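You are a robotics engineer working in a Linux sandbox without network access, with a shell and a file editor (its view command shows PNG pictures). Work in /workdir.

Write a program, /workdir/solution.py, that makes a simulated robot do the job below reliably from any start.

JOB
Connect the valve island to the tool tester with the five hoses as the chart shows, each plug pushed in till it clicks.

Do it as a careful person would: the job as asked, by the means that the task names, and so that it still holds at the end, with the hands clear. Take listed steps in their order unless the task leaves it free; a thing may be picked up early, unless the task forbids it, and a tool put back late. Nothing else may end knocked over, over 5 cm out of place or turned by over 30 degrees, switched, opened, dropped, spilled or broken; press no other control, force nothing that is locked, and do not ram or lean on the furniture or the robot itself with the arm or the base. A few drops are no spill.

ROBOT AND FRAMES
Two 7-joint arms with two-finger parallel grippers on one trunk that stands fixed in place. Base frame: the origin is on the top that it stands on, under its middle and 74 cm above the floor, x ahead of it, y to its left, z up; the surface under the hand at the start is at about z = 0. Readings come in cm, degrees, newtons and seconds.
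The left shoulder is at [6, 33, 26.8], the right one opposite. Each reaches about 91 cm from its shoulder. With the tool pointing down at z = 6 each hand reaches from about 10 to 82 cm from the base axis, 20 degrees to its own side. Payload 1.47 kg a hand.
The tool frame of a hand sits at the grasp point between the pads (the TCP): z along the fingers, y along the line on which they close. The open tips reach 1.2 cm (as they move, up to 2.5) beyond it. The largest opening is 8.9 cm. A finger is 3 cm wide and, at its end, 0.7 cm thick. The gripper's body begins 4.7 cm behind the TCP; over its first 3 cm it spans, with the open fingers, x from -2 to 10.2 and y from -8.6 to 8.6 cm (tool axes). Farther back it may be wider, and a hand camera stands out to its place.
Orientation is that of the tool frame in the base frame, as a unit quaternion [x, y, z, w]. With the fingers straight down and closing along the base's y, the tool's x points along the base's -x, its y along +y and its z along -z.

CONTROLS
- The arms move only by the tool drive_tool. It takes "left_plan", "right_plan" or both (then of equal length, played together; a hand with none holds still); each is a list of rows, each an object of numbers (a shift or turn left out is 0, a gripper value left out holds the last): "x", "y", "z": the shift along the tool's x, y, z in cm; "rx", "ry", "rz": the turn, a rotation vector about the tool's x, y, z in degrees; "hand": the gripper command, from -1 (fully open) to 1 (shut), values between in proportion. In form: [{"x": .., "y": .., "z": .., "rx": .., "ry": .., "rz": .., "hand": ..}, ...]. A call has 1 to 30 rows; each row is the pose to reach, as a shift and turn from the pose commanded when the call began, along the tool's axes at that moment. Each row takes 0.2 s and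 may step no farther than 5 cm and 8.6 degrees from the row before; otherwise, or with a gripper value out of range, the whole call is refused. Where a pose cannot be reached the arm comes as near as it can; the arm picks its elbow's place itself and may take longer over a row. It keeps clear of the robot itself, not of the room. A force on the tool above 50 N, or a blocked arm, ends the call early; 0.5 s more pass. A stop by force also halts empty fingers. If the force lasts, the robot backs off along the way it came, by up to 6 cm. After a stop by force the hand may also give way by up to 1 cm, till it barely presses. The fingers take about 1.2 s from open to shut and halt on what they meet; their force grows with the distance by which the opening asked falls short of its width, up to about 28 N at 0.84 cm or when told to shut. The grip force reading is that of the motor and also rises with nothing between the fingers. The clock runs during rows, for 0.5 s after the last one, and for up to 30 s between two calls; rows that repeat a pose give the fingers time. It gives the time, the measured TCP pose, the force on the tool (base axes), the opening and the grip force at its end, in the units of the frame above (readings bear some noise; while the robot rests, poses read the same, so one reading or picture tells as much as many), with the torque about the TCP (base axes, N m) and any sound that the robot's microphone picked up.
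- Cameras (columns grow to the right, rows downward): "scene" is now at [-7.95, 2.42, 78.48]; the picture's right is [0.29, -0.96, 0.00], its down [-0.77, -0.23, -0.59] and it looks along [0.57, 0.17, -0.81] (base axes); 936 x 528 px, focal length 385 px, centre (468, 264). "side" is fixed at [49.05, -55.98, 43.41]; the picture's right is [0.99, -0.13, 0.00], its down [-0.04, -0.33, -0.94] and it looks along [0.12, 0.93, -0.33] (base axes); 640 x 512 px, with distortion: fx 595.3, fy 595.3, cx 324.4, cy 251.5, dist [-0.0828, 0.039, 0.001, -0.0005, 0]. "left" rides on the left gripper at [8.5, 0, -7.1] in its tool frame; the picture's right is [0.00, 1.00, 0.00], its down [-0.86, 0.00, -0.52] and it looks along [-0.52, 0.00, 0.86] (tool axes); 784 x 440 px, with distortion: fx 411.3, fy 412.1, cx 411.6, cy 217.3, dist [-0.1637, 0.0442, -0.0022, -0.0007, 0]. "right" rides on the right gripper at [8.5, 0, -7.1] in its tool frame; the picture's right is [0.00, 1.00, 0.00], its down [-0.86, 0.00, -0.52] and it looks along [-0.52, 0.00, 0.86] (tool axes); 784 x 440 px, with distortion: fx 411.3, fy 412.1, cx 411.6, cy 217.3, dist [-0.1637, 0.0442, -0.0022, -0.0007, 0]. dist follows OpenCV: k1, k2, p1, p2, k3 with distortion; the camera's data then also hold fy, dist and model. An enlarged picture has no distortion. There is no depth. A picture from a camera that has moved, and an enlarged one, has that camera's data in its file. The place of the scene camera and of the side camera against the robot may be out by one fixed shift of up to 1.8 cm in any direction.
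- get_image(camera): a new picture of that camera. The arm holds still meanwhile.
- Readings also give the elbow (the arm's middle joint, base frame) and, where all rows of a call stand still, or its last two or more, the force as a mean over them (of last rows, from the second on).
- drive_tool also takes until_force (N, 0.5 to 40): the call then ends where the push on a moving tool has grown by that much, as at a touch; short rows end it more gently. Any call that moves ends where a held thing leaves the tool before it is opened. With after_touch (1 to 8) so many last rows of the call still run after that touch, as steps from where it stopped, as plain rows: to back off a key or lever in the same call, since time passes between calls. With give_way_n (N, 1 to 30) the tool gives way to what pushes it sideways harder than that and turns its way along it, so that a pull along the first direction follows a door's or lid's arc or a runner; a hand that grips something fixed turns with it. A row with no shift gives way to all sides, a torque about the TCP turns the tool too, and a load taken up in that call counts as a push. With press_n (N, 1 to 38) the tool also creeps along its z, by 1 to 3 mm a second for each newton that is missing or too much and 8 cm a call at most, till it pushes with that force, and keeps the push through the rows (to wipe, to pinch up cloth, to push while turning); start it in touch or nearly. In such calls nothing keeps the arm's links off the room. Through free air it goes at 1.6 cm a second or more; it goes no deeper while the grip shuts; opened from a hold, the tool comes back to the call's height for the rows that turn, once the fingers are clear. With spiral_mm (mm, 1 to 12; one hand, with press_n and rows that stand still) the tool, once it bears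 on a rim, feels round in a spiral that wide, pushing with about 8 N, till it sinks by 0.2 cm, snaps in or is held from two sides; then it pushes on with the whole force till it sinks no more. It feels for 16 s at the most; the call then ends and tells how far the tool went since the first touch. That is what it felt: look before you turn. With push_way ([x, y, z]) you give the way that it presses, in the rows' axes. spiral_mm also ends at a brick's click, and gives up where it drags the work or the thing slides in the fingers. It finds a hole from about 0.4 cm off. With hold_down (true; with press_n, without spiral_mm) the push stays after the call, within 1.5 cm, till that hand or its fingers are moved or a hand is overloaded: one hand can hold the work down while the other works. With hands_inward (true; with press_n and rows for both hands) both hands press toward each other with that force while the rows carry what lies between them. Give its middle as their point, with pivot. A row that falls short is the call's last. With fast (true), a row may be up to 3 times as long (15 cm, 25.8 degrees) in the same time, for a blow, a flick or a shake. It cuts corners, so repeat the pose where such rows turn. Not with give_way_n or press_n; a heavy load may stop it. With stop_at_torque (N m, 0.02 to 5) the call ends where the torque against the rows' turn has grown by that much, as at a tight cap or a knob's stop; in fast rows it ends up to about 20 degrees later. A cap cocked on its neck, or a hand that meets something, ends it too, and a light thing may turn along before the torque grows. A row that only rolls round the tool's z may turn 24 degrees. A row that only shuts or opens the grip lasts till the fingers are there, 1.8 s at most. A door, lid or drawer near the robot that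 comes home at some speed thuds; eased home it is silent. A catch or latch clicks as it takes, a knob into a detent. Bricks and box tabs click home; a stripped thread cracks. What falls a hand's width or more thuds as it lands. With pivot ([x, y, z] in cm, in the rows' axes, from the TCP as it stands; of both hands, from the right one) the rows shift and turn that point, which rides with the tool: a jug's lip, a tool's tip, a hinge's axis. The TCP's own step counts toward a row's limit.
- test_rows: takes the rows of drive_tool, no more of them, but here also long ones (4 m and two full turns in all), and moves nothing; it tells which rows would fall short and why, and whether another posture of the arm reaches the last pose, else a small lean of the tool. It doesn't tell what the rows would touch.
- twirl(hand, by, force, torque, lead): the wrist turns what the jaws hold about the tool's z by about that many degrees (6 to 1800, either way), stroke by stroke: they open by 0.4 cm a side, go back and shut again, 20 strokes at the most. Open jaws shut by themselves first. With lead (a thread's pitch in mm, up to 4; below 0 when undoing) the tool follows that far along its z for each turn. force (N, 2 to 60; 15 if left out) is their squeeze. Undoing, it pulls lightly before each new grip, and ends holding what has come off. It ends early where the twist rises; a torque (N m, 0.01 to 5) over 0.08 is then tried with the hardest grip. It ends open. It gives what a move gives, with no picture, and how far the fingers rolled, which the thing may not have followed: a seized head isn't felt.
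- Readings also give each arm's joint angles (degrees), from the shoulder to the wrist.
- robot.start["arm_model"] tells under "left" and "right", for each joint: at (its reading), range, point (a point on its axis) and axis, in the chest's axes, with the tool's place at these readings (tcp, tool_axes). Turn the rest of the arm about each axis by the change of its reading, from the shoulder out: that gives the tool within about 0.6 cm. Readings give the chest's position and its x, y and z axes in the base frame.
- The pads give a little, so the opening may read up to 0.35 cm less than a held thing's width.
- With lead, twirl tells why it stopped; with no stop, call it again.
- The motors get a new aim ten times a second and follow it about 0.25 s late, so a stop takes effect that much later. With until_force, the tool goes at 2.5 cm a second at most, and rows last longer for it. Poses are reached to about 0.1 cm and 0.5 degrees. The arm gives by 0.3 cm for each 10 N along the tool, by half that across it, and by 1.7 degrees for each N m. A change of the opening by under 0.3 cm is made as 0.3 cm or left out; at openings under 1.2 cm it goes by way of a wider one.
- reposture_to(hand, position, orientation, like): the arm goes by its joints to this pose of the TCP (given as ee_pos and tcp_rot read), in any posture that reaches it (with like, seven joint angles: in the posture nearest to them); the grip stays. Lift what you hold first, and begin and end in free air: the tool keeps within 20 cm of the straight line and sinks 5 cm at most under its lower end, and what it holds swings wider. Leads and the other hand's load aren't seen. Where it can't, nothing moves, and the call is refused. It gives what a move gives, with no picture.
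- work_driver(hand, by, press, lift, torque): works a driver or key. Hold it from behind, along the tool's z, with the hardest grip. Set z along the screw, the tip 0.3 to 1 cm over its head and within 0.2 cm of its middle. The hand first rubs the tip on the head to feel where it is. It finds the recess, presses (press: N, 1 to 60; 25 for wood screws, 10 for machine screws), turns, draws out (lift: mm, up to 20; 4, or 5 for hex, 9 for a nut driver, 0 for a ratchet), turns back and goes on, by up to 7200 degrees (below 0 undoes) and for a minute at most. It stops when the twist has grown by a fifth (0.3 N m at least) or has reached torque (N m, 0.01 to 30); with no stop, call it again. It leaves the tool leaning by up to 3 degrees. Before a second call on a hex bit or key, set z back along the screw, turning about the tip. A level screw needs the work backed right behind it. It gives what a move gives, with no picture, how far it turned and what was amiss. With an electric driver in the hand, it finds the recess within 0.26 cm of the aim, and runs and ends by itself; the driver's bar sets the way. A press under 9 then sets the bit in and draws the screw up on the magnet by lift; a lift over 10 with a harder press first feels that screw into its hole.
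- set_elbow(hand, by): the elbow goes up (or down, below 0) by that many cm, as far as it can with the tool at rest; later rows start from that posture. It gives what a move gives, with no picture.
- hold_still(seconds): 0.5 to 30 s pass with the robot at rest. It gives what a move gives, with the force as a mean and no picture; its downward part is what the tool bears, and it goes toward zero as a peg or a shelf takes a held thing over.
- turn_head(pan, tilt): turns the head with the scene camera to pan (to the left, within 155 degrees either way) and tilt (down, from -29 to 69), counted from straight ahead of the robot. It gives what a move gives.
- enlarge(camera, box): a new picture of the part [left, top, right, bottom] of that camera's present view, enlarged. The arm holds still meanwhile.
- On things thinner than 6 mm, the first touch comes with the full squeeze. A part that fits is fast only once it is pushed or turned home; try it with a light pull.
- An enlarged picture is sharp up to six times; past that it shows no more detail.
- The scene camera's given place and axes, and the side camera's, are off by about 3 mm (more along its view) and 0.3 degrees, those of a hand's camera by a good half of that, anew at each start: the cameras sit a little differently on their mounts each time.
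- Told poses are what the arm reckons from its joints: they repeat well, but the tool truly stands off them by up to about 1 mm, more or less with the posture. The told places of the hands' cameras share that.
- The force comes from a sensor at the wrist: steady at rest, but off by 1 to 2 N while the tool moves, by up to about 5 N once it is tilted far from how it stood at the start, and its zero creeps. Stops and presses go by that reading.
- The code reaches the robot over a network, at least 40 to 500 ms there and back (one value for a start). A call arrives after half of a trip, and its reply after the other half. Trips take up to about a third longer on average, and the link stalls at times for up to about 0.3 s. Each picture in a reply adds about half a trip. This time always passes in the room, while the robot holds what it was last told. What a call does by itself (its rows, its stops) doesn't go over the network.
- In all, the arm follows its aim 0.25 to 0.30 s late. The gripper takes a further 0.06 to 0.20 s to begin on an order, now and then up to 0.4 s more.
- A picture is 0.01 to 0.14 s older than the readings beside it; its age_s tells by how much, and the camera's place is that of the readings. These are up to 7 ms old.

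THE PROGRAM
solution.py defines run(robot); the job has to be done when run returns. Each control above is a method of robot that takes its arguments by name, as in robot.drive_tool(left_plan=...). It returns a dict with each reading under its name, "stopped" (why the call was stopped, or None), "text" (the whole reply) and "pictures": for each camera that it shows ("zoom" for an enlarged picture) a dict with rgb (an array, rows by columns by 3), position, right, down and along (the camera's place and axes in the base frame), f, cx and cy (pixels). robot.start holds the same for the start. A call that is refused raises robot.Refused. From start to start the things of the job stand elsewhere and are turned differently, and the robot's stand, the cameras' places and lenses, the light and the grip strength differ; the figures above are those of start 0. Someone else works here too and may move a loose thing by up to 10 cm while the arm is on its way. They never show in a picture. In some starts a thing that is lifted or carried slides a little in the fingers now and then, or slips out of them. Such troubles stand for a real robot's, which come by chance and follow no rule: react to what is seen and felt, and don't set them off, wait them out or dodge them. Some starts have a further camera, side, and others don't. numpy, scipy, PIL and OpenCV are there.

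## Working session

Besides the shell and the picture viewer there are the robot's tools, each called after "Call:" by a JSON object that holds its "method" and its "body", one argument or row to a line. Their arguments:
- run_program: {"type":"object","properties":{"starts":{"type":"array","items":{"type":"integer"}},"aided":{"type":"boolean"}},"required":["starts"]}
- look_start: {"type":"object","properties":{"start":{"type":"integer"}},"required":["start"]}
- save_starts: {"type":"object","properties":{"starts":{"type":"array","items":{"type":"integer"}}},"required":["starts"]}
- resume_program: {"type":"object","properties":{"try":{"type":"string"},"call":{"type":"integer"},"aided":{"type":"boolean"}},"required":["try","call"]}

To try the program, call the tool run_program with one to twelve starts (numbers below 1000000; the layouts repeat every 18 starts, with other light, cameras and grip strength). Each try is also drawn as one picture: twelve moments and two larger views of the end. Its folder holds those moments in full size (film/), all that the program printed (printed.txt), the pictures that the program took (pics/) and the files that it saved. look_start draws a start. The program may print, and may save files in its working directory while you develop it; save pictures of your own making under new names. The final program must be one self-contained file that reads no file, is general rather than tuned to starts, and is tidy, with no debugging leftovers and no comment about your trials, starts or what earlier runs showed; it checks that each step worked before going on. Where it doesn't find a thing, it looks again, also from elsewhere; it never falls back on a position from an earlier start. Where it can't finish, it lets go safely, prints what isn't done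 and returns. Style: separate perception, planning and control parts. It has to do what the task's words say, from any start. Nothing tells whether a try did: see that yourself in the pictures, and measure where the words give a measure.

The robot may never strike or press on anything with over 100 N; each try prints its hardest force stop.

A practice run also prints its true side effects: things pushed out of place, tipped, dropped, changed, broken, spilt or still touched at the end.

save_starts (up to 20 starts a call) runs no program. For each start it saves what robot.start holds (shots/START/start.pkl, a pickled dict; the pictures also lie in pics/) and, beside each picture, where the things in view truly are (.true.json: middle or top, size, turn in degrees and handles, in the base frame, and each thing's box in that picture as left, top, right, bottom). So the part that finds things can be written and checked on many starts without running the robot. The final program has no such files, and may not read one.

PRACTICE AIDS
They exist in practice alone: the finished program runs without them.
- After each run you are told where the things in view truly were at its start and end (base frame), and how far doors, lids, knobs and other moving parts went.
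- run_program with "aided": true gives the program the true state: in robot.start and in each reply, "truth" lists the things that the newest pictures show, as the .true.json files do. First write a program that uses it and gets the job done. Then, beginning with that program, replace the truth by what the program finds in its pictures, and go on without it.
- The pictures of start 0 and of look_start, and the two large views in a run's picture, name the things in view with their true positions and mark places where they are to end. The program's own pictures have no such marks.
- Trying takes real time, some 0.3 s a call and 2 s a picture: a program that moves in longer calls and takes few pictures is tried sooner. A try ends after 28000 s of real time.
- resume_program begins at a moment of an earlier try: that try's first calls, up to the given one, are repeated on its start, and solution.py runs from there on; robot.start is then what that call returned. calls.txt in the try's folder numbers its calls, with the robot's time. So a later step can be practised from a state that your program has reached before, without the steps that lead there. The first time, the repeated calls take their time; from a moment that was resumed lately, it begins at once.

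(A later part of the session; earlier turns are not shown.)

```bash
cd /workdir && cat src/3_planning.py
```

```text
# ----------------------------------------------------------------------------------------------
# Planning: the arm's posture
# ----------------------------------------------------------------------------------------------

ELBOW_OUT = np.array([80.0, 40.0, -80.0, 110.0, 30.0, 80.0, 0.0])
POLE_FOOT = np.array([-3.0, 0.0, 0.0])


def plan_posture(model, pose, head):
    """Joint angles for a pose in the base frame, or None.

    The elbow swings away from the chart, as far as the pole of the robot's head leaves room.
    """
    pole, joints = np.linspace(POLE_FOOT, head, 30), ELBOW_OUT
    for swivel in range(64, -25, -8):
        joints = model.solve(pose, swivel, joints)
        if joints is None:
            return None
        shoulder, elbow, wrist = model.chain(joints)[0][[1, 3, 5]]
        links = np.vstack([np.linspace(shoulder, elbow, 10), np.linspace(elbow, wrist, 10)])
        if joints[0] < 0:
            # The same posture, with the shoulder tipped back instead of turned round.
            joints = wrapped(joints * (1, -1, 1, 1, 1, 1, 1) + (180, 0, 180, 0, 0, 0, 0))
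        within = np.all((joints > model.limits[:, 0] + 8) & (joints < model.limits[:, 1] - 10)) and joints[2] < 20
        if within and np.linalg.norm(links[:, None] - pole, axis=-1).min() > 16.0:
            return joints
    return None


# ----------------------------------------------------------------------------------------------
# Planning: grasps
# ----------------------------------------------------------------------------------------------

PLUG_LEAN = 8.0             # keeps the hand's body off the box while a plug goes in
PLUG_OPENINGS = (2.5, 2.05)
HOSE_OPENING = 1.7
GRIP_BEHIND_TIP = 3.5
FINGERTIPS = np.array([0.0, 0.0, FINGER_END])


@dataclass
class Grasp:
    plug: Plug
    spot: np.ndarray            # where the fingers come down
    direction: np.ndarray       # of the hose there, toward the plug's tip
    reach: float                # how far the spot is from the plug's tip
    opening: float
    heading: float
    lean: float = 0.0
    roll: float = 0.0
    shift: tuple = (0.0, 0.0)   # where it takes the thing, if that is only to be laid down again
    turn: float = 0.0
    hoisted: bool = False       # whether the whole hose is lifted off the table

    @property
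    def on_plug(self):
        return self.reach < 5.0

    @property
    def width(self):
        return BODY_WIDTH if self.on_plug else HOSE_WIDTH

    @property
    def pose(self):
        """The tool's pose astride the thing, with the fingers' lowest edge on the table."""
        axes = tool_axes(self.heading, self.lean, self.roll)
        height = np.abs(axes[2, :2]) @ (FINGER_HALF_WIDTH, self.opening / 2 + FINGER_THICKNESS)
        pose = Pose.placing(FINGERTIPS, [*self.spot, self.width / 2], axes)
        return pose.backed((self.width / 2 - height) / axes[2, 2])

    @property
    def goal(self):
        return replace(self, spot=self.spot + self.shift, heading=self.heading + self.turn)


def hand_points(opening):
    """Points on the hand's outline, in its tool frame."""
    gap = opening / 2
    sections = [(2.5, 1.6, gap + 0.7), (1.2, 1.6, gap + 1.5), (-0.7, 1.6, gap + 1.6), (-2.5, 1.6, gap + 2.0),
                (-3.5, 1.2, gap + 3.4), (-4.6, 1.2, gap + 5.3), (-5.6, 1.2, gap + 5.2), (-5.0, 2.8, 5.2),
                (-8.0, 3.1, 5.3), (-12.0, 3.5, 5.2), (-8.3, 5.8, 1.9)]
    points = [(a * x, b * y, z) for z, x, y in sections for a in (-1, 0, 1) for b in (-1, 0, 1)]
    return np.array(points + [(x, y, -6.5) for x in (7.0, 9.0, 10.6) for y in (-2.2, 2.2)])


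def crowding(table, grasp, margin):
    """The share of the fingers' room that is taken up; the fingers thicken upward, so plugs need more."""
    def strips(inner, outer, length):
        across = np.linspace(inner, outer, 8)
        return placed(patch_points((-length, length, 18), np.r_[-across, across]), grasp.spot, grasp.direction)

    gap, back = grasp.opening / 2, grasp.opening / 2 + FINGER_THICKNESS
    length = FINGER_HALF_WIDTH + 0.2 + (0.0 if grasp.on_plug else margin)
    taken = [table.read(table.things, strips(max(gap - 0.1, grasp.width / 2 + 0.35), back + 0.35, length)),
             table.read(table.bulky, strips(back, back + 0.7 + 0.04 * abs(grasp.roll), length))]
    if not grasp.on_plug:
        # The nipple of a plug nearby may lie hidden under the hose.
        taken.append(table.others(grasp.plug.colour, strips(0.0, gap, length + NIPPLE_LENGTH)))
    return max((part > 0.5).mean() for part in taken)


def grasp_fits(bench, table, grasp, caution=1.0):
    """Whether the fingers have room there, and the hand stays over the table and off the boxes."""
    outline = hand_points(grasp.opening)
    return (all(bench.inside_table(stop.spot) > 0.3 and bench.clearance(stop.pose.apply(outline)) > 0.2 + 0.2 * caution
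                for stop in (grasp, grasp.goal))
            and crowding(table, grasp, 0.5 * caution) < 0.03 - 0.015 * caution)


def plug_grasps(plug):
    """Grasps from which a plug can be pushed into a port."""
    return [Grasp(plug, plug.tip - GRIP_BEHIND_TIP * plug.direction, plug.direction, GRIP_BEHIND_TIP, opening,
                  heading_of(-plug.direction), PLUG_LEAN) for opening in PLUG_OPENINGS]


def hose_grasps(plug, best_reach, farthest):
    """Grasps along a plug's hose, the more handy ones first."""
    grasps = []
    for index in range(4, len(plug.hose) - 4, 2):
        reach = np.linalg.norm(plug.tip - plug.hose[0]) + index * TableMap.TRACE_STEP
        direction = plug.hose[index - 4] - plug.hose[index + 4]
        direction /= np.linalg.norm(direction)
        spot = plug.hose[index - 2:index + 3].mean(axis=0)
        grasps += [Grasp(plug, spot, direction, reach, HOSE_OPENING, heading)
                   for heading in (heading_of(direction), heading_of(-direction))
                   if reach <= farthest and abs(heading) < 135]
    return sorted(grasps, key=lambda grasp: abs(grasp.reach - best_reach) + abs(grasp.heading - 90) / 40)


def grasps_near(table, grasp):
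    """Grasps that are nearly the same as one that was planned from an older look."""
    def moved(spot, direction, **changes):
        turn = wrapped(heading_of(direction) - heading_of(grasp.direction))
        return replace(grasp, spot=spot, direction=direction, heading=grasp.heading + turn, **changes)

    colour, found = grasp.plug.colour, []
    if grasp.on_plug:
        found = [moved(plug.tip - grasp.reach * plug.direction, plug.direction, plug=plug, opening=opening)
                 for plug in table.plugs(colour) for opening in (grasp.opening, min(PLUG_OPENINGS))]
    for offset in () if grasp.on_plug else (0.0, 1.2, -1.2, 2.4, -2.4):
        hose = table.hose_at(colour, grasp.spot - offset * grasp.direction)
        if hose is not None and grasp.reach + offset > 6.5:
            found.append(moved(hose[0], hose[1] * np.sign(hose[1] @ grasp.direction), reach=grasp.reach + offset))
    return [new for new in found
            if np.linalg.norm(new.spot - grasp.spot) < 3.0 and abs(new.heading - grasp.heading) < 25]


def wall_grasps(bench, plugs):
    """Grasps on a hose that lies along the boxes, with the wrist rolled away from them."""
    ranked = []
    for plug in plugs:
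        on_plug = [Grasp(plug, plug.middle, plug.direction, NIPPLE_LENGTH + BODY_LENGTH / 2, 2.3, heading)
                   for heading in (heading_of(plug.direction), heading_of(-plug.direction))]
        for grasp in on_plug + hose_grasps(plug, 0.0, 26.0):
            shift = (bench.face + 13 - grasp.spot[0], -2.0)
            for roll in (0, 8, 16, 22, 28) if grasp.on_plug else (0, 6, 11):
                # Far along the bench the stretched arm comes near the chart.
                cost = roll / grasp.width + 0.1 * grasp.spot[1] + (50 if grasp.spot[1] > bench.last - 4 else 0)
                ranked.append((cost, replace(grasp, roll=roll * np.sign(grasp.heading), shift=shift)))
    return [grasp for _, grasp in sorted(ranked, key=lambda entry: entry[0]) if grasp.spot[0] < bench.face + 9]


# ----------------------------------------------------------------------------------------------
# Planning: where the hoses wait
# ----------------------------------------------------------------------------------------------

WHOLE_LENGTH = HOSE_LENGTH + BODY_LENGTH + NIPPLE_LENGTH
DRAG_HEIGHT = 5.0
LONGEST_STUB = 15.0         # so much of a hose may stick out of the fingers without hanging down


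def nearest_y(x):
    """How near the hand may come along the bench before the robot's own body cramps the arm."""
    return np.interp(x, (11.0, 14.0, 17.4, 20.0), (24.0, 19.0, 6.0, 3.0))


def is_innermost(bench, lane):
    """Whether a lane runs along the foot of the boxes; its hose waits there till the others are done."""
    return lane < bench.face + 5


def lane_end(bench, lane):
    """The x at which the hand ends a pull: the lanes draw together, away from the robot's pole."""
    return lane + (0.5 if is_innermost(bench, lane) else 0.21 * (lane_range(bench)[1] - lane))


def outline(plugs):
    """Points along all that is in view of some plugs and their hoses."""
    return np.vstack([np.empty((0, 2))] + [np.vstack([plug.tip, plug.middle, plug.hose]) for plug in plugs])


def lane_range(bench):
    """The least and the greatest x for a hose that waits beside the boxes."""
    return bench.face + 3.5, min(bench.front - 7.5, bench.face + 24)


def plan_lanes(bench, plugs):
    """The x of a lane for each colour, in the order in which the hoses lie beside the boxes."""
    def place(colour):
        points = outline(plugs[colour])
        if not len(points):
            return np.mean(lane_range(bench))
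        return points[points[:, 1] < max(bench.first + 2, points[:, 1].min() + 5), 0].mean()

    lanes = np.linspace(*lane_range(bench), len(plugs)) if len(plugs) > 1 else [bench.face + 9]
    return dict(zip(sorted(plugs, key=place), lanes))


def far_end(plugs):
    """Of a loose hose's plugs, the one that lies farther from the robot and points away from it, or None."""
    return max((plug for plug in plugs if plug.is_far_end), key=lambda plug: plug.middle[1], default=None)


def is_in_the_way(bench, plugs):
    """Whether a loose hose lies where the finished loops are to lie, or may do so unseen."""
    unseen = HOSE_LENGTH - 3 if far_end(plugs) is None else 0.0
    return any(plug.middle[1] + unseen > bench.first - 0.6 for plug in plugs)


def is_tucked_away(bench, plugs):
    """Whether a hose lies at the foot of the boxes, where the loops arch over it, with its near end well out."""
    x, y = outline(plugs).T
    return len(y) > 0 and y.min() < bench.first - 18 and np.all(x[y > bench.first - 12] < bench.face + 8.5)


def staging_cost(colour, lane, waiting, bench):
    """How much drawing this hose into its lane would stir the other waiting hoses."""
    others = outline(plug for other, plugs in waiting.items() if other != colour for plug in plugs)
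    in_lane = (np.abs(others[:, 0] - lane) < 2.0) & (others[:, 1] < bench.first + 2)
    return 4 * max(plug.covered for plug in waiting[colour]) + min(0.1 * in_lane.sum(), 2.0)


def lies_on_top(table, plugs):
    """Whether a hose lies on or against others, but under none; dragged, its far plug would catch on them."""
    beside = outline(plugs)[:, None] + [(offset, 0.0) for offset in (-1.0, -0.6, 0.6, 1.0)]
    return (table.others(plugs[0].colour, beside) > 0.5).sum() > 5 and all(plug.covered < 0.3 for plug in plugs)


def staging_grasps(bench, table, plugs, lane):
    """Grasps near a hose's near end, from which it is lifted off other hoses, or else drawn far enough."""
    near = min(plugs, key=lambda plug: plug.middle[1])
    reach = WHOLE_LENGTH + nearest_y(lane_end(bench, lane)) + 2.0 - bench.first
    reach = 12.0 if reach > 24 else max(reach, 11.0)
    if near.is_far_end:
        return hose_grasps(near, np.clip(near.middle[1] - 18, 26.0, WHOLE_LENGTH - reach), 42.0)[:30]
    lifting = hose_grasps(near, reach, LONGEST_STUB) if lies_on_top(table, plugs) else []
    return [replace(grasp, hoisted=True) for grasp in lifting] + hose_grasps(near, reach, 28.0)


def staging_path(bench, grasp, lane, obstacle):
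    """The fingers' way that brings a hose into its lane, with its far tip just beside the boxes."""
    trail = grasp.reach if grasp.plug.is_far_end else WHOLE_LENGTH - grasp.reach
    end_x = lane_end(bench, lane)
    far_tip = max(bench.first - 1.0, obstacle[1] + 7.5 + WHOLE_LENGTH if end_x > obstacle[0] - 8 else -np.inf)
    end_y = min(max(far_tip - trail, nearest_y(end_x)), max(grasp.spot[1], nearest_y(end_x)))

    def on_lane(y, height=DRAG_HEIGHT):
        return np.interp(y, (end_y, end_y + trail), (end_x, lane)), y, height

    if grasp.hoisted:
        # The hose hangs free, and is then laid down from its far tip on.
        landing = max(end_y, nearest_y(end_x - 3.7))
        arc = (trail - 2.0) * direction_of(np.array([80.0, 55.0, 30.0])).T
        places = [(*grasp.spot, arc[0, 1]), *(on_lane(landing + trail - back, height) for back, height in arc),
                  on_lane(landing)]
    else:
        x, y, height = on_lane(max(grasp.spot[1] - max(5.0, 0.6 * abs(lane - grasp.spot[0])), end_y))
        places = [(max(x, bench.face + 7.5) if y > bench.first - 6 else x, y, height),
                  on_lane(np.clip(bench.first - 12, end_y, y))]
    axes = tool_axes(90.0 * np.sign(grasp.heading) + heading_of((trail, end_x - lane)))
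    return [Pose.placing(FINGERTIPS, place, axes) for place in places + [on_lane(end_y)]]


def urgency(bench, plug):
    """A far end that is in the way goes first, then those on top; the outer ones leave room for their tails."""
    return plug.is_far_end, is_in_the_way(bench, [plug]), plug.covered < 0.3, plug.middle[0]


def carry_path(bench, start, goal):
    """The way from a lifted plug to above a port; a trailing hose is kept off the table's edge."""
    above = Pose(np.array([goal.position[0] + 3, goal.position[1], start.position[2]]), goal.axes)
    heading, path = heading_of(start.axes[:, 0]), []
    if abs(heading + 90) < 45:
        first, last = start.position[1] + 12, above.position[1] - 7
        for y in np.linspace(first, last, max(int((last - first) / 20) + 2, 0)):
            x = np.clip(start.position[0] - 4, bench.face + 8.5, bench.front - 16)
            path.append(Pose(np.array([x, y, start.position[2]]), tool_axes(-85.0, PLUG_LEAN)))
    return path + [above]


# ----------------------------------------------------------------------------------------------
# Planning: making room at a plug
# ----------------------------------------------------------------------------------------------

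TAIL_BENDS = (92.0, 99.0, 86.0, 106.0, 113.0, 120.0)


def has_room(bench, table, plug):
    """Whether a plug, if it lay there, would be well on the table and have plenty of room for the fingers."""
    grasp = replace(plug_grasps(plug)[0], opening=5.0)
    room = placed(patch_points((-4, 4, 17), np.linspace(-3.2, 3.2, 15)), plug.middle, plug.direction)
    return (bench.inside_table(plug.middle) > 4.5 and table.sees(room).all()
            and table.others(plug.colour, room).max() < 0.5
            and bench.clearance(grasp.pose.apply(hand_points(grasp.opening))) > 0.5)


def clear_spot_shift(bench, table, plug, least, farthest_back=0.0):
    """The handiest shift, of that length at least, that brings a plug to where it has room, or None."""
    shifts = np.array([(dx, dy) for dx in np.arange(-14, 14.1) for dy in np.arange(-farthest_back, 14.1)])
    for shift in sorted(shifts, key=lambda shift: np.linalg.norm(shift) - min(shift[1], 0)):
        if np.linalg.norm(shift) > least and has_room(bench, table, replace(plug, middle=plug.middle + shift)):
            return shift
    return None


def carrying_grasps(bench, table, plug, least):
    """Grasps that carry a loose hose's plug to a clear spot. Pushed back, a hose bulges: not near the edge."""
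    shift = clear_spot_shift(bench, table, plug, least, 8.0 if bench.inside_table(plug.hose).min() > 9 else 0.0)
    if shift is None:
        return []
    return [replace(grasp, shift=shift) for grasp in hose_grasps(plug, 8.0, 22.0)
            if shift[0] <= 0 or bench.inside_table(grasp.spot + shift) > 5.0]


def sliding_poses(bench, table, plug):
    """Where the shut fingers begin and end a stroke that draws a plug out toward its tip, or None."""
    axes = tool_axes(heading_of(-plug.direction))
    poses = [Pose.placing(FINGERTIPS, [*(plug.middle + way * plug.direction), BODY_WIDTH], axes) for way in (-0.5, 5.5)]
    bare = table.others(plug.colour, placed(patch_points((-1.3, 1.3, 9), (-0.3, 0.3)), plug.middle, plug.direction))
    clear = all(bench.clearance(pose.apply(hand_points(0.0))) > 0.5 and bench.inside_table(pose.position) > 2
                for pose in poses)
    return poses if clear and bare.max() < 0.5 else None


def tail_course(port, bend, reach):
    """Place and direction of a hose, so far from its free tip, that curves from a port toward the robot."""
    lengths = np.arange(0.0, WHOLE_LENGTH - NIPPLE_LENGTH - reach, 0.1)
    part = np.clip((lengths - 3.2) / (HOSE_LENGTH - 3.8), 0, 1)
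    directions = direction_of(-bend * part * (2 - part)).T
    return port.place[:2] + 0.097 * directions.sum(axis=0), directions[-1]


def tail_grasps(bench, table, seated, free_ends, port):
    """Grasps that lay a hose which is plugged in at one end along the table, with its free plug in the clear."""
    spots = [(bend, Plug(seated.colour, *tail_course(port, bend, NIPPLE_LENGTH + BODY_LENGTH / 2)))
             for bend in TAIL_BENDS]
    bends = [bend for bend, spot in spots if has_room(bench, table, spot)
             and all(np.linalg.norm(spot.middle - plug.middle) > 1.5 for plug in free_ends)]
    if free_ends:
        grasps = [(grasp, grasp.reach, grasp.direction) for grasp in hose_grasps(free_ends[0], 9.0, 30.0)]
    else:
        bends = bends or TAIL_BENDS
        grasps = [(grasp, WHOLE_LENGTH - grasp.reach, -grasp.direction) for grasp in hose_grasps(seated, 42.0, 42.0)
                  if grasp.reach > 18 and bench.inside_table(grasp.spot) > 2.0 and abs(grasp.heading) < 100]
    for grasp, reach, outward in grasps if bends else ():
        place, direction = tail_course(port, bends[0], reach)
        turn = wrapped(heading_of(direction) - heading_of(outward))
        if abs(grasp.heading + turn) < 135:
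            yield replace(grasp, shift=place - grasp.spot, turn=turn)


def clearing_grasps(bench, plug, loose):
    """Grasps that move the loose hoses which crowd a plug toward the boxes."""
    for other in loose:
        distances = np.linalg.norm(outline([other]) - plug.middle, axis=1)
        if other.colour != plug.colour and distances.min() < 4.5:
            for grasp in hose_grasps(other, max(distances.argmin() * TableMap.TRACE_STEP + 4, 8.0), 30.0):
                goal = max(min(grasp.spot[0], plug.middle[0]) - 6.0, bench.face + 4.0)
                if grasp.spot[0] - goal > 2.0:
                    yield replace(grasp, shift=(goal - grasp.spot[0], 0.0))
```

```bash
cd /workdir && cat src/4_control.py src/9_dev.py
```

```text
# ----------------------------------------------------------------------------------------------
# Control: the arm
# ----------------------------------------------------------------------------------------------

CRAMPED_Y = 25.0            # nearer than this, the robot's own body may be in the arm's way


class Setback(Exception):
    """A step didn't work out; the job goes on from a new look."""


class Arm:
    """One arm with its hand and its camera, commanded in the bench frame."""

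    def __init__(self, robot, side, frame):
        self.robot, self.side, self.frame = robot, side, frame
        self.reply = robot.start
        self.model = ArmModel(robot.start["arm_model"][side], np.array(robot.start["chest position"]))
        self.head = np.array(robot.start["pictures"]["scene"]["position"], float)
        self.picture, self.picture_pose = robot.start["pictures"][side], self.pose
        self.mount_error = np.zeros(3)

    def reading(self, name):
        return np.array(self.reply[f"{self.side}_{name}"], float)

    @property
    def pose(self):
        axes = Rotation.from_quat(self.reading("tcp_rot")).as_matrix()
        return Pose(self.reading("ee_pos") @ self.frame, self.frame.T @ axes)

    @property
    def force(self):
        steady = f"{self.side}_mean force" in self.reply
        return self.reading("mean force" if steady else "wrist_force") @ self.frame

    @property
    def width(self):
        return float(self.reading("width"))

    @property
    def holds_something(self):
        return 0.2 < self.width < 1.62

    @property
    def heard_click(self):
        return any(line.startswith("heard") and ("snap" in line or "click" in line)
                   for line in self.reply["text"].splitlines())

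    def in_base(self, pose):
        return Pose(self.frame @ pose.position, self.frame @ pose.axes)

    def posture(self, pose):
        return plan_posture(self.model, self.in_base(pose), self.head)

    def drive(self, steps, opening=None, **options):
        """One call of rows, each a shift and a turn in the bench frame; tells why it stopped."""
        axes = self.pose.axes
        rows = [dict(zip(("x", "y", "z", "rx", "ry", "rz"), map(float, np.r_[shift @ axes, turn @ axes])))
                for shift, turn in steps]
        if opening is not None:
            rows[0]["hand"] = float(np.clip(1 - 2 * opening / FULL_OPENING, -1, 1))
        self.reply = self.robot.drive_tool(**{f"{self.side}_plan": rows}, **options)
        return self.reply["stopped"]

    def nudge(self, shift, step=1.0, **options):
        """Shift the tool from its commanded pose, which also holds under a load."""
        count = max(1, int(np.ceil(np.linalg.norm(shift) / step)))
        return self.drive([(np.asarray(shift, float) * (i + 1) / count, np.zeros(3)) for i in range(count)], **options)

    def grip(self, opening):
        self.nudge(np.zeros(3), opening=opening)

    def follow(self, *poses, step=3.0, opening=None):
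        """Take the unloaded tool through some poses in straight lines."""
        path = waypoints(self.pose, poses, step, 7.5)
        for first in range(0, len(path), 30):
            start = self.pose
            stopped = self.drive([(pose.position - start.position,
                                   Rotation.from_matrix(pose.axes @ start.axes.T).as_rotvec(degrees=True))
                                  for pose in path[first:first + 30]], opening)
            if stopped:
                raise Setback(f"a move was stopped: {stopped}")
        if np.linalg.norm(self.pose.position - path[-1].position) > 1.0:
            raise Setback("a move fell short")

    def reposture(self, pose, joints):
        """Go by the joints to a pose of the base frame."""
        self.reply = self.robot.reposture_to(
            hand=self.side, position=pose.position.tolist(), like=joints.tolist(),
            orientation=Rotation.from_matrix(pose.axes).as_quat().tolist())

    def travel(self, pose):
        """Go through free air to a pose, with the elbow away from the chart if the joints can take it there."""
        joints = self.posture(pose)
        if joints is None:
            raise Setback("a pose is out of reach")
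        heights = [self.model.chain(step)[2].position[2] for step in np.linspace(self.reading("joint angles"), joints, 9)]
        if min(heights) < min(heights[0], heights[-1], 10.0) - 2.0:
            return self.follow(pose)
        try:
            self.reposture(self.in_base(pose), joints)
        except self.robot.Refused:
            self.follow(pose)
        if self.reply["stopped"]:
            raise Setback(f"a move was stopped: {self.reply['stopped']}")

    def glide(self, *poses):
        """Go low over the table in short planned moves; near the robot the arm's own choice of posture jams it."""
        for pose in waypoints(self.pose, poses, 7.0, 25.0):
            self.travel(pose)

    def rise(self, height, opening=None):
        """Lift the tool to that height, if it is lower: straight up, or away from the robot if that is in the way."""
        pose = self.pose
        if pose.position[2] < height - 0.5 or opening is not None:
            goal = pose.shifted(UP * max(height - pose.position[2], 0))
            try:
                self.follow(goal, opening=opening)
            except Setback:
                self.follow(goal.shifted([2.0, max(CRAMPED_Y - pose.position[1], 0), 0.0]))

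    def look(self, past_fingers=False):
        """A picture from the hand camera; its free view ends where the fingers begin, unless told."""
        self.picture = self.robot.get_image(camera=self.side)["pictures"][self.side]
        self.picture_pose = self.pose
        camera = Camera(self.picture, self.frame, self.pose.axes @ self.mount_error)
        if not past_fingers:
            finger_end = FINGER_END - 1.3 * (self.width / FULL_OPENING) ** 3
            camera.free_rows = camera.project(self.pose.apply([FINGER_HALF_WIDTH + 0.2, 0, finger_end + 0.1]))[1]
        return camera

    def zoom(self, points):
        """An enlarged picture of some points."""
        in_tool = (np.asarray(points) - self.pose.position) @ self.pose.axes
        camera = Camera(self.picture, self.frame)
        pixels, size = camera.project(self.picture_pose.apply(in_tool)), np.array(camera.rgb.shape[1::-1])
        half = np.clip((np.ptp(pixels, axis=0) / size).max(), 1 / 6, 0.95) * size / 2
        middle = np.clip((pixels.min(axis=0) + pixels.max(axis=0)) / 2, half, size - half)
        box = [int(value) for value in np.r_[middle - half, middle + half]]
        picture = self.robot.enlarge(camera=self.side, box=box)["pictures"]["zoom"]
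        return Camera(picture, self.frame, self.pose.axes @ self.mount_error)


# ----------------------------------------------------------------------------------------------
# Control: taking, laying down and pushing in
# ----------------------------------------------------------------------------------------------

ARM_GIVE = 0.03             # cm for each newton along the fingers
PUSH_LIMIT = 33.0
HOVER = 10.0


def touch_down(arm, pose):
    """Bring the fingers down on the table at a pose, and ease off; tells the TCP's height at the touch."""
    arm.follow(pose.backed(1.6), step=2.5)
    free = arm.force[2]
    arm.nudge(2.1 * pose.axes[:, 2], step=0.25, until_force=4.0)
    height = arm.pose.position[2]
    arm.nudge(UP * (0.12 + ARM_GIVE * max(arm.force[2] - free, 0)))
    if height > pose.position[2] + 0.25:
        raise Setback("the fingers came down on something")
    return height


def close_on(arm, grasp):
    """Shut the fingers; a rolled hand follows its lower finger down."""
    sink = abs(np.sin(np.radians(grasp.roll))) * ((grasp.opening - grasp.width) / 2 + 0.2)
    arm.nudge(-sink * UP, opening=0.0)
    check_hold(arm, grasp)


def check_hold(arm, grasp):
    least, most = (1.2, 1.62) if grasp.on_plug else (0.35, 0.635)
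    if not least < arm.width < most:
        raise Setback(f"the fingers read {arm.width:.2f} cm")


def lay_down(arm, height, opening):
    """Lower the tool toward that height, or till it touches, and let go; a springy hose needs a wide opening."""
    if arm.pose.position[2] > height:
        arm.nudge(UP * (height - arm.pose.position[2]), until_force=5.0)
    arm.grip(opening)
    arm.nudge(1.2 * UP)
    arm.grip(4.2)


def slide(arm, start, end):
    """Set the shut fingers on a plug that they have no room to take, and draw it along the table."""
    arm.travel(start.backed(HOVER))
    arm.follow(start.backed(2.0), opening=0.0)
    if not arm.nudge(-2.5 * UP, step=0.25, until_force=3.0):
        raise Setback("the fingers missed the plug")
    arm.drive([(part * (end.position - start.position), np.zeros(3)) for part in np.linspace(-0.2, 1, 15).clip(0)],
              press_n=5.0)


def push_home(arm, tip, hole, entered=False):
    """Push the held plug at a hole, yielding sideways. Tells whether it clicked, and how far it sank."""
    free, clicked, touch = arm.force, False, None
    step = np.array([-0.6, 0.0, 0.0])
    for _ in range(26):
        arm.nudge(step, step=0.25)
        load = arm.force - free
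        depth = hole[0] - arm.pose.apply(tip)[0]
        if touch is None and load[0] > 2.5:
            touch = depth
        sunk = 0.0 if touch is None else depth - touch
        clicked = arm.heard_click
        on_face = not entered and load[0] > 12.0 and sunk < 0.25 and depth < 0.8
        if clicked or on_face or load[0] > PUSH_LIMIT or depth > 2.6 or arm.reply["stopped"]:
            break
        advance = 0.15 if np.linalg.norm(load[1:]) > 4.0 else 0.3
        step = np.array([-advance, 0.015 * load[1], 0.015 * load[2] - (0.15 * advance if load[0] > 2.5 else 0)])
    unload(arm, free)
    return clicked and holds_fast(arm, free), sunk


def unload(arm, free):
    """Give way till the tool bears no more than it did in free air."""
    for _ in range(4):
        load = arm.force - free
        if np.linalg.norm(load) < 2.5:
            break
        arm.nudge(load * (0.052, 0.02, 0.02) + UP * 0.008 * load[0], step=0.5)


def holds_fast(arm, free):
    """Try a seated plug with a light pull."""
    seat = arm.pose.position[0]
    pull = np.array([0.33 + 0.065 * np.clip(arm.force[0] - free[0], -2.0, 4.0), 0.0, 0.0])
    arm.nudge(pull)
    fast = free[0] - arm.force[0] > 2.0 and arm.pose.position[0] - seat < 0.25
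    arm.nudge([-0.3, 0, 0])
    return fast




# ---- development harness ----
import time as _t, pickle as _pk
np.set_printoptions(precision=2, suppress=True, linewidth=220)
_log = open('log.txt', 'w')
def LOG(*a):
    print(*a, file=_log, flush=True)
class _Spy:
    def __init__(s, r):
        s._r = r; s.start = r.start; s.Refused = r.Refused; s.n = 0; s.job = None
    def __getattr__(s, name):
        f = getattr(s._r, name)
        def g(**kw):
            import sys
            who = []; fr = sys._getframe(1)
            while fr and len(who) < 4: who.append(fr.f_code.co_name); fr = fr.f_back
            who = '<'.join(w for w in who if w not in ('drive', 'reposture'))
            try: r = f(**kw)
            except s.Refused as e:
                s.n += 1; LOG(s.n, 'REFUSED', name, who, e); raise
            s.n += 1
            for t in r.get('truth') or []:
                if 'chart' in str(t.get('name', t)): LOG('   CHART', {k: v for k, v in t.items() if k not in ('name', 'box', 'corners')})
            if 'left_ee_pos' in r and name not in ('get_image', 'enlarge'):
                F = turn_about_z(-45); R = F.T @ Rotation.from_quat(r['left_tcp_rot']).as_matrix()
                std = ('time', 'chest', 'head ', 'left_', 'right_', 'left joints', 'right joints')
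                LOG(s.n, r['time'], who, 'p', np.array(r['left_ee_pos']) @ F, 'h%.0f' % heading_of(R[:, 0]), 'F', np.array(r.get('left_mean force', r['left_wrist_force'])) @ F,
                    'w', r['left_width'], 'q', [int(v) for v in r['left_joint angles']] if name == 'reposture_to' or 'follow' in who else '', *[l for l in r['text'].split('\n') if not l.startswith(std)])
            else: LOG(s.n, name, who)
            return r
        return g
def _wrap(owner, name, show):
    get = (lambda: owner[name]) if isinstance(owner, dict) else (lambda: getattr(owner, name))
    f = get()
    def g(*a, **k):
        r = f(*a, **k); show(r, *a); return r
    if isinstance(owner, dict): owner[name] = g
    else: setattr(owner, name, g)
_PAL = np.array([[0,0,255],[0,220,255],[0,180,0],[255,60,0],[0,0,0],[255,255,255]], np.uint8)
def _show_plugs(r, m, colour, *a):
    LOG('   plugs', COLOURS[colour], [(p.middle.round(2).tolist(), round(heading_of(p.direction)), len(p.hose), round(p.covered, 1)) for p in r])
_wrap(TableMap, 'plugs', _show_plugs)
_wrap(globals(), 'find_port_row', lambda r, *a: LOG('   row', None if r is None else r[[0, 4]].ravel()))
_wrap(globals(), 'refine_port_row', lambda r, *a: LOG('   fine', None if r is None else r[[0, 4]].ravel()))
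_wrap(globals(), 'read_chart', lambda r, *a: LOG('   chart', list(r)))
_wrap(globals(), 'match_chart', lambda r, l, ports: LOG('   wiring', r and {COLOURS[c]: [ports.index(p) for p in v] for c, v in r.items()}))
_wrap(globals(), 'held_tip', lambda r, *a: LOG('   held tip', r))
def _pre(owner, name, show):
    f = owner[name] if isinstance(owner, dict) else getattr(owner, name)
    def g(*a, **k):
        show(*a); return f(*a, **k)
    if isinstance(owner, dict): owner[name] = g
    else: setattr(owner, name, g)
_pre(Job, 'take', lambda j, g: LOG('## take', COLOURS[g.plug.colour], g.spot, 'r%.1f h%.0f' % (g.reach, g.heading), 'roll%.0f' % g.roll if g.roll else '', 'HOIST' if g.hoisted else ''))
_wrap(Job, 'look_again', lambda g, j, g0: LOG('   again', g.spot - g0.spot, 'dh %.1f' % (g.heading - g0.heading)))
_pre(Job, 'connect', lambda j, t, g, p, *a: LOG('   port', j.bench.ports.index(p), p.place))
_wrap(Job, 'connect', lambda r, j, *a: LOG('   aim', j.aim_error))
_pre(Job, 'see_tip', lambda j, t: LOG('   tip', t))
_wrap(globals(), 'push_home', lambda r, a, t, h: LOG('   pushed', bool(r[0]), '%.2f' % r[1], a.pose.apply(t) - h))
_wrap(globals(), 'plan_lanes', lambda r, *a: LOG('   lanes', {COLOURS[c]: round(float(v), 1) for c, v in r.items()}))
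_init = Setback.__init__
def _sb(self, *a): _init(self, *a); LOG('   SETBACK', *a)
Setback.__init__ = _sb
_run = run
def run(robot):
    try: _run(_Spy(robot))
    except Exception:
        import traceback; LOG(traceback.format_exc()); print('CRASH', traceback.format_exc()[-150:])
_wrap(globals(), 'table_edges', lambda r, *a: LOG('   edges', r))
_pre(Job, 'shift', lambda j, g: LOG('## shift', np.array(g.shift), g.turn))
_wrap(Job, 'inspect', lambda r, *a: LOG('## gaps', [round(float(v), 2) for v in r.values()]))
_pre(Job, 'reseat', lambda j, p, g: LOG('## reseat', j.bench.ports.index(p), g))
_pre(globals(), 'slide', lambda a, p, q: LOG('## slide', p.position))
_wrap(globals(), 'mount_error', lambda r, *a: LOG('## mount', r))
```

Call:
{"method": "run_program", "body": {
  "starts": [2,10,15,17,8,7]
}}

```text
start 2: the program ran to its end; ended at 804 s after 641 calls; force stops 0; side effects: none; picture: runs/023_start2/film.png
truly, at the start (base frame, cm): blue hose middle [40.0, 24.6, 0.4]; blue hose plug middle [24.0, 8.3, 0.7], turned 135.0 degrees; blue hose plug middle [56.1, 40.8, 0.7], turned 135.0 degrees; green hose middle [42.2, 20.0, 0.4]; green hose plug middle [26.8, 3.1, 0.7], turned -43.0 degrees; green hose plug middle [57.7, 36.7, 0.7], turned 137.0 degrees; red hose middle [63.8, 17.6, 0.4]; red hose plug middle [47.7, 1.5, 0.7], turned 135.0 degrees; red hose plug middle [80.1, 33.7, 0.7], turned 135.0 degrees; yellow hose middle [51.6, 16.2, 0.6]; yellow hose plug middle [35.2, 0.4, 0.7], turned 132.0 degrees; yellow hose plug middle [66.1, 33.5, 0.7], turned 134.0 degrees; black hose middle [57.5, 20.5, 0.5]; black hose plug middle [43.2, 2.7, 0.7], turned -40.0 degrees; black hose plug middle [73.6, 36.7, 0.7], turned -49.0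 degrees; air line chart middle [31.6, 49.0, 16.8], turned 45.0 degrees
truly, at the end (base frame, cm): blue hose middle [49.1, 23.2, 3.7]; blue hose plug middle [32.7, 21.5, 4.1], turned 57.0 degrees; blue hose plug middle [51.4, 40.3, 4.2], turned 50.0 degrees; green hose middle [49.4, 22.2, 3.0]; green hose plug middle [35.2, 24.1, 4.1], turned 51.0 degrees; green hose plug middle [48.9, 37.8, 4.1], turned 62.0 degrees; red hose middle [54.7, 29.1, 2.8]; red hose plug middle [37.7, 26.6, 4.2], turned -126.0 degrees; red hose plug middle [56.5, 45.4, 4.2], turned -130.0 degrees; yellow hose middle [56.6, 30.8, 3.2]; yellow hose plug middle [40.3, 29.2, 4.1], turned 55.0 degrees; yellow hose plug middle [59.1, 47.9, 4.1], turned 62.0 degrees; black hose middle [57.3, 29.9, 2.0]; black hose plug middle [42.8, 31.7, 4.2], turned -133.0 degrees; black hose plug middle [54.0, 42.9, 4.2], turned 36.0 degrees; air line chart middle [31.6, 49.0, 16.8], turned 45.0 degrees
All five hoses are connected as the chart shows.

start 10: the program ran to its end; ended at 993 s after 672 calls; force stops 0; side effects: none; picture: runs/023_start10/film.png
truly, at the start (base frame, cm): blue hose middle [53.3, 23.1, 0.4]; blue hose plug middle [37.4, 6.9, 0.7], turned 139.0 degrees; blue hose plug middle [69.5, 39.0, 0.7], turned 140.0 degrees; green hose middle [50.8, 34.6, 0.4]; green hose plug middle [33.5, 19.7, 0.7], turned -49.0 degrees; green hose plug middle [68.1, 49.4, 0.7], turned 131.0 degrees; red hose middle [67.8, 22.2, 0.4]; red hose plug middle [51.5, 6.2, 0.7], turned 134.0 degrees; red hose plug middle [84.2, 38.1, 0.7], turned 134.0 degrees; yellow hose middle [53.2, 22.9, 0.6]; yellow hose plug middle [42.0, 3.0, 0.7], turned 148.0 degrees; yellow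 hose plug middle [64.4, 42.9, 0.7], turned 149.0 degrees; black hose middle [62.0, 26.0, 0.4]; black hose plug middle [45.0, 10.8, 0.8], turned 155.0 degrees; black hose plug middle [76.4, 43.5, 0.7], turned 145.0 degrees; air line chart middle [33.4, 50.7, 16.8], turned 41.0 degrees
truly, at the end (base frame, cm): blue hose middle [53.2, 27.7, 2.6]; blue hose plug middle [36.2, 25.1, 4.2], turned -110.0 degrees; blue hose plug middle [55.0, 43.9, 4.2], turned -133.0 degrees; green hose middle [53.1, 25.8, 3.0]; green hose plug middle [38.8, 27.6, 4.1], turned 57.0 degrees; green hose plug middle [52.4, 41.3, 4.2], turned 57.0 degrees; red hose middle [57.5, 32.0, 2.3]; red hose plug middle [41.3, 30.1, 4.1], turned 50.0 degrees; red hose plug middle [60.1, 48.9, 4.1], turned -144.0 degrees; yellow hose middle [60.0, 34.4, 2.6]; yellow hose plug middle [43.8, 32.7, 4.2], turned 51.0 degrees; yellow hose plug middle [62.6, 51.5, 4.1], turned 70.0 degrees; black hose middle [61.0, 33.4, 2.8]; black hose plug middle [46.4, 35.2, 4.2], turned -132.0 degrees; black hose plug middle [57.5, 46.4, 4.2], turned -115.0 degrees; air line chart middle [33.4, 50.7, 16.8], turned 41.0 degrees
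All five hoses are connected as the chart shows.

start 15: the program ran to its end; ended at 787 s after 635 calls; force stops 1, the hardest at 50 N; side effects: none; picture: runs/023_start15/film.png
truly, at the start (base frame, cm): blue hose middle [58.4, 29.3, 0.4]; blue hose plug middle [42.3, 13.0, 0.7], turned 136.0 degrees; blue hose plug middle [74.6, 45.4, 0.7], turned 135.0 degrees; green hose middle [50.2, 34.3, 0.4]; green hose plug middle [32.7, 19.9, 0.7], turned -60.0 degrees; green hose plug middle [63.6, 52.4, 0.7], turned -28.0 degrees; red hose middle [55.3, 19.3, 0.5]; red hose plug middle [36.8, 5.9, 0.7], turned 129.0 degrees; red hose plug middle [74.4, 31.7, 0.7], turned 122.0 degrees; yellow hose middle [47.8, 28.2, 0.4]; yellow hose plug middle [29.9, 14.0, 0.7], turned -51.0 degrees; yellow hose plug middle [65.8, 42.4, 0.7], turned -55.0 degrees; black hose middle [56.5, 18.0, 0.4]; black hose plug middle [42.6, -0.2, 0.7], turned -42.0 degrees; black hose plug middle [69.6, 36.8, 0.7], turned 145.0 degrees; air line chart middle [37.3, 54.9, 16.8], turned 45.0 degrees
truly, at the end (base frame, cm): blue hose middle [53.3, 27.7, 2.8]; blue hose plug middle [36.2, 25.1, 4.2], turned -135.0 degrees; blue hose plug middle [55.0, 43.9, 4.2], turned 22.0 degrees; green hose middle [53.1, 25.8, 3.3]; green hose plug middle [38.7, 27.6, 4.1], turned 51.0 degrees; green hose plug middle [52.4, 41.3, 4.1], turned 64.0 degrees; red hose middle [57.5, 32.0, 2.9]; red hose plug middle [41.3, 30.2, 4.2], turned 46.0 degrees; red hose plug middle [60.1, 48.9, 4.2], turned -137.0 degrees; yellow hose middle [60.1, 34.3, 3.4]; yellow hose plug middle [43.8, 32.7, 4.2], turned 50.0 degrees; yellow hose plug middle [62.6, 51.5, 4.1], turned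 68.0 degrees; black hose middle [60.8, 33.4, 2.1]; black hose plug middle [46.4, 35.2, 4.2], turned 42.0 degrees; black hose plug middle [57.5, 46.4, 4.2], turned -133.0 degrees; air line chart middle [37.3, 54.9, 16.8], turned 45.0 degrees
All five hoses are connected as the chart shows.

start 17: the program ran to its end; ended at 691 s after 529 calls; force stops 0; side effects: none; picture: runs/023_start17/film.png
truly, at the start (base frame, cm): blue hose middle [47.4, 25.3, 0.6]; blue hose plug middle [35.0, 6.1, 0.7], turned 141.0 degrees; blue hose plug middle [57.1, 45.9, 0.8], turned 134.0 degrees; green hose middle [52.9, 38.0, 0.4]; green hose plug middle [38.8, 20.1, 0.7], turned -39.0 degrees; green hose plug middle [67.2, 55.8, 0.7], turned -37.0 degrees; red hose middle [59.1, 19.6, 0.4]; red hose plug middle [42.8, 3.5, 0.7], turned 134.0 degrees; red hose plug middle [75.5, 35.4, 0.7], turned 134.0 degrees; yellow hose middle [49.5, 28.4, 0.4]; yellow hose plug middle [33.4, 12.2, 0.7], turned -42.0 degrees; yellow hose plug middle [65.8, 44.3, 0.7], turned -43.0 degrees; black hose middle [62.8, 27.8, 0.4]; black hose plug middle [46.6, 11.6, 0.7], turned -45.0 degrees; black hose plug middle [79.2, 43.7, 0.7], turned 135.0 degrees; air line chart middle [34.2, 57.8, 16.8], turned 29.0 degrees
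truly, at the end (base frame, cm): blue hose middle [53.3, 27.7, 2.7]; blue hose plug middle [36.2, 25.1, 4.2], turned -133.0 degrees; blue hose plug middle [55.0, 43.9, 4.2], turned -67.0 degrees; green hose middle [53.1, 25.8, 3.1]; green hose plug middle [38.7, 27.6, 4.1], turned 53.0 degrees; green hose plug middle [52.4, 41.3, 4.1], turned 63.0 degrees; red hose middle [58.2, 32.9, 2.1]; red hose plug middle [41.3, 30.2, 4.2], turned -132.0 degrees; red hose plug middle [60.1, 49.0, 4.2], turned -38.0 degrees; yellow hose middle [60.1, 34.3, 3.2]; yellow hose plug middle [43.8, 32.7, 4.1], turned 55.0 degrees; yellow hose plug middle [62.6, 51.5, 4.1], turned 63.0 degrees; black hose middle [60.9, 33.5, 2.2]; black hose plug middle [46.3, 35.2, 4.2], turned -132.0 degrees; black hose plug middle [57.5, 46.4, 4.2], turned -118.0 degrees; air line chart middle [34.2, 57.8, 16.8], turned 29.0 degrees
All five hoses are connected as the chart shows.

start 8: the program ran to its end; ended at 708 s after 535 calls; force stops 0; side effects: none; picture: runs/023_start8/film.png
truly, at the start (base frame, cm): blue hose middle [58.4, 29.3, 0.4]; blue hose plug middle [42.3, 13.0, 0.7], turned -45.0 degrees; blue hose plug middle [74.6, 45.4, 0.7], turned -45.0 degrees; green hose middle [50.7, 36.8, 0.4]; green hose plug middle [33.8, 21.4, 0.7], turned 131.0 degrees; green hose plug middle [67.7, 52.0, 0.7], turned 132.0 degrees; red hose middle [52.9, 23.6, 0.6]; red hose plug middle [42.0, 3.7, 0.7], turned 141.0 degrees; red hose plug middle [57.8, 45.5, 0.8], turned 154.0 degrees; yellow hose middle [53.2, 29.9, 0.4]; yellow hose plug middle [37.6, 13.2, 0.7], turned -43.0 degrees; yellow hose plug middle [68.9, 46.4, 0.7], turned -44.0 degrees; black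 hose middle [65.8, 23.3, 0.4]; black hose plug middle [50.4, 6.4, 0.7], turned 136.0 degrees; black hose plug middle [80.6, 40.7, 0.7], turned 142.0 degrees; air line chart middle [30.7, 46.8, 16.8], turned 47.0 degrees
truly, at the end (base frame, cm): blue hose middle [52.5, 26.7, 3.0]; blue hose plug middle [36.2, 25.1, 4.1], turned 57.0 degrees; blue hose plug middle [55.0, 43.8, 4.1], turned 54.0 degrees; green hose middle [53.1, 25.8, 3.3]; green hose plug middle [38.7, 27.6, 4.1], turned 56.0 degrees; green hose plug middle [52.4, 41.3, 4.1], turned 59.0 degrees; red hose middle [57.5, 31.8, 2.8]; red hose plug middle [41.3, 30.1, 4.1], turned 57.0 degrees; red hose plug middle [60.1, 48.9, 4.1], turned 58.0 degrees; yellow hose middle [60.1, 34.3, 3.2]; yellow hose plug middle [43.8, 32.7, 4.1], turned 57.0 degrees; yellow hose plug middle [62.6, 51.5, 4.1], turned 57.0 degrees; black hose middle [60.9, 33.5, 2.1]; black hose plug middle [46.4, 35.2, 4.2], turned -129.0 degrees; black hose plug middle [57.5, 46.4, 4.2], turned -117.0 degrees; air line chart middle [30.6, 47.5, 16.8], turned 46.0 degrees
All five hoses are connected as the chart shows.

start 7: the program ran to its end; ended at 745 s after 575 calls; force stops 1, the hardest at 50 N; side effects: none; picture: runs/023_start7/film.png
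truly, at the start (base frame, cm): blue hose middle [57.1, 26.9, 0.4]; blue hose plug middle [41.2, 10.4, 0.7], turned -47.0 degrees; blue hose plug middle [72.9, 43.4, 0.7], turned 135.0 degrees; green hose middle [52.8, 33.1, 0.4]; green hose plug middle [36.8, 17.1, 0.7], turned 140.0 degrees; green hose plug middle [69.6, 48.4, 0.7], turned -43.0 degrees; red hose middle [64.8, 22.2, 0.4]; red hose plug middle [49.2, 5.5, 0.7], turned 137.0 degrees; red hose plug middle [80.5, 38.8, 0.7], turned 137.0 degrees; yellow hose middle [56.1, 36.0, 0.7]; yellow hose plug middle [45.2, 15.9, 0.8], turned -35.0 degrees; yellow hose plug middle [68.4, 55.3, 0.7], turned -35.0 degrees; black hose middle [59.9, 24.6, 0.4]; black hose plug middle [44.4, 7.9, 0.7], turned -43.0 degrees; black hose plug middle [75.6, 41.3, 0.7], turned 137.0 degrees; air line chart middle [30.2, 54.0, 16.8], turned 65.0 degrees
truly, at the end (base frame, cm): blue hose middle [56.0, 30.3, 3.0]; blue hose plug middle [39.7, 28.6, 4.1], turned 56.0 degrees; blue hose plug middle [58.5, 47.4, 4.1], turned 66.0 degrees; green hose middle [56.6, 29.3, 3.1]; green hose plug middle [42.3, 31.1, 4.1], turned 51.0 degrees; green hose plug middle [56.0, 44.8, 4.1], turned 153.0 degrees; red hose middle [61.8, 36.4, 2.2]; red hose plug middle [44.8, 33.7, 4.2], turned -132.0 degrees; red hose plug middle [63.6, 52.5, 4.2], turned 19.0 degrees; yellow hose middle [64.4, 38.9, 2.4]; yellow hose plug middle [47.4, 36.2, 4.2], turned -134.0 degrees; yellow hose plug middle [66.1, 55.0, 4.2], turned 28.0 degrees; black hose middle [62.9, 35.4, 2.5]; black hose plug middle [49.9, 38.8, 4.2], turned 51.0 degrees; black hose plug middle [61.1, 49.9, 4.1], turned 77.0 degrees; air line chart middle [30.2, 54.0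, 16.8], turned 65.0 degrees
All five hoses are connected as the chart shows.
```

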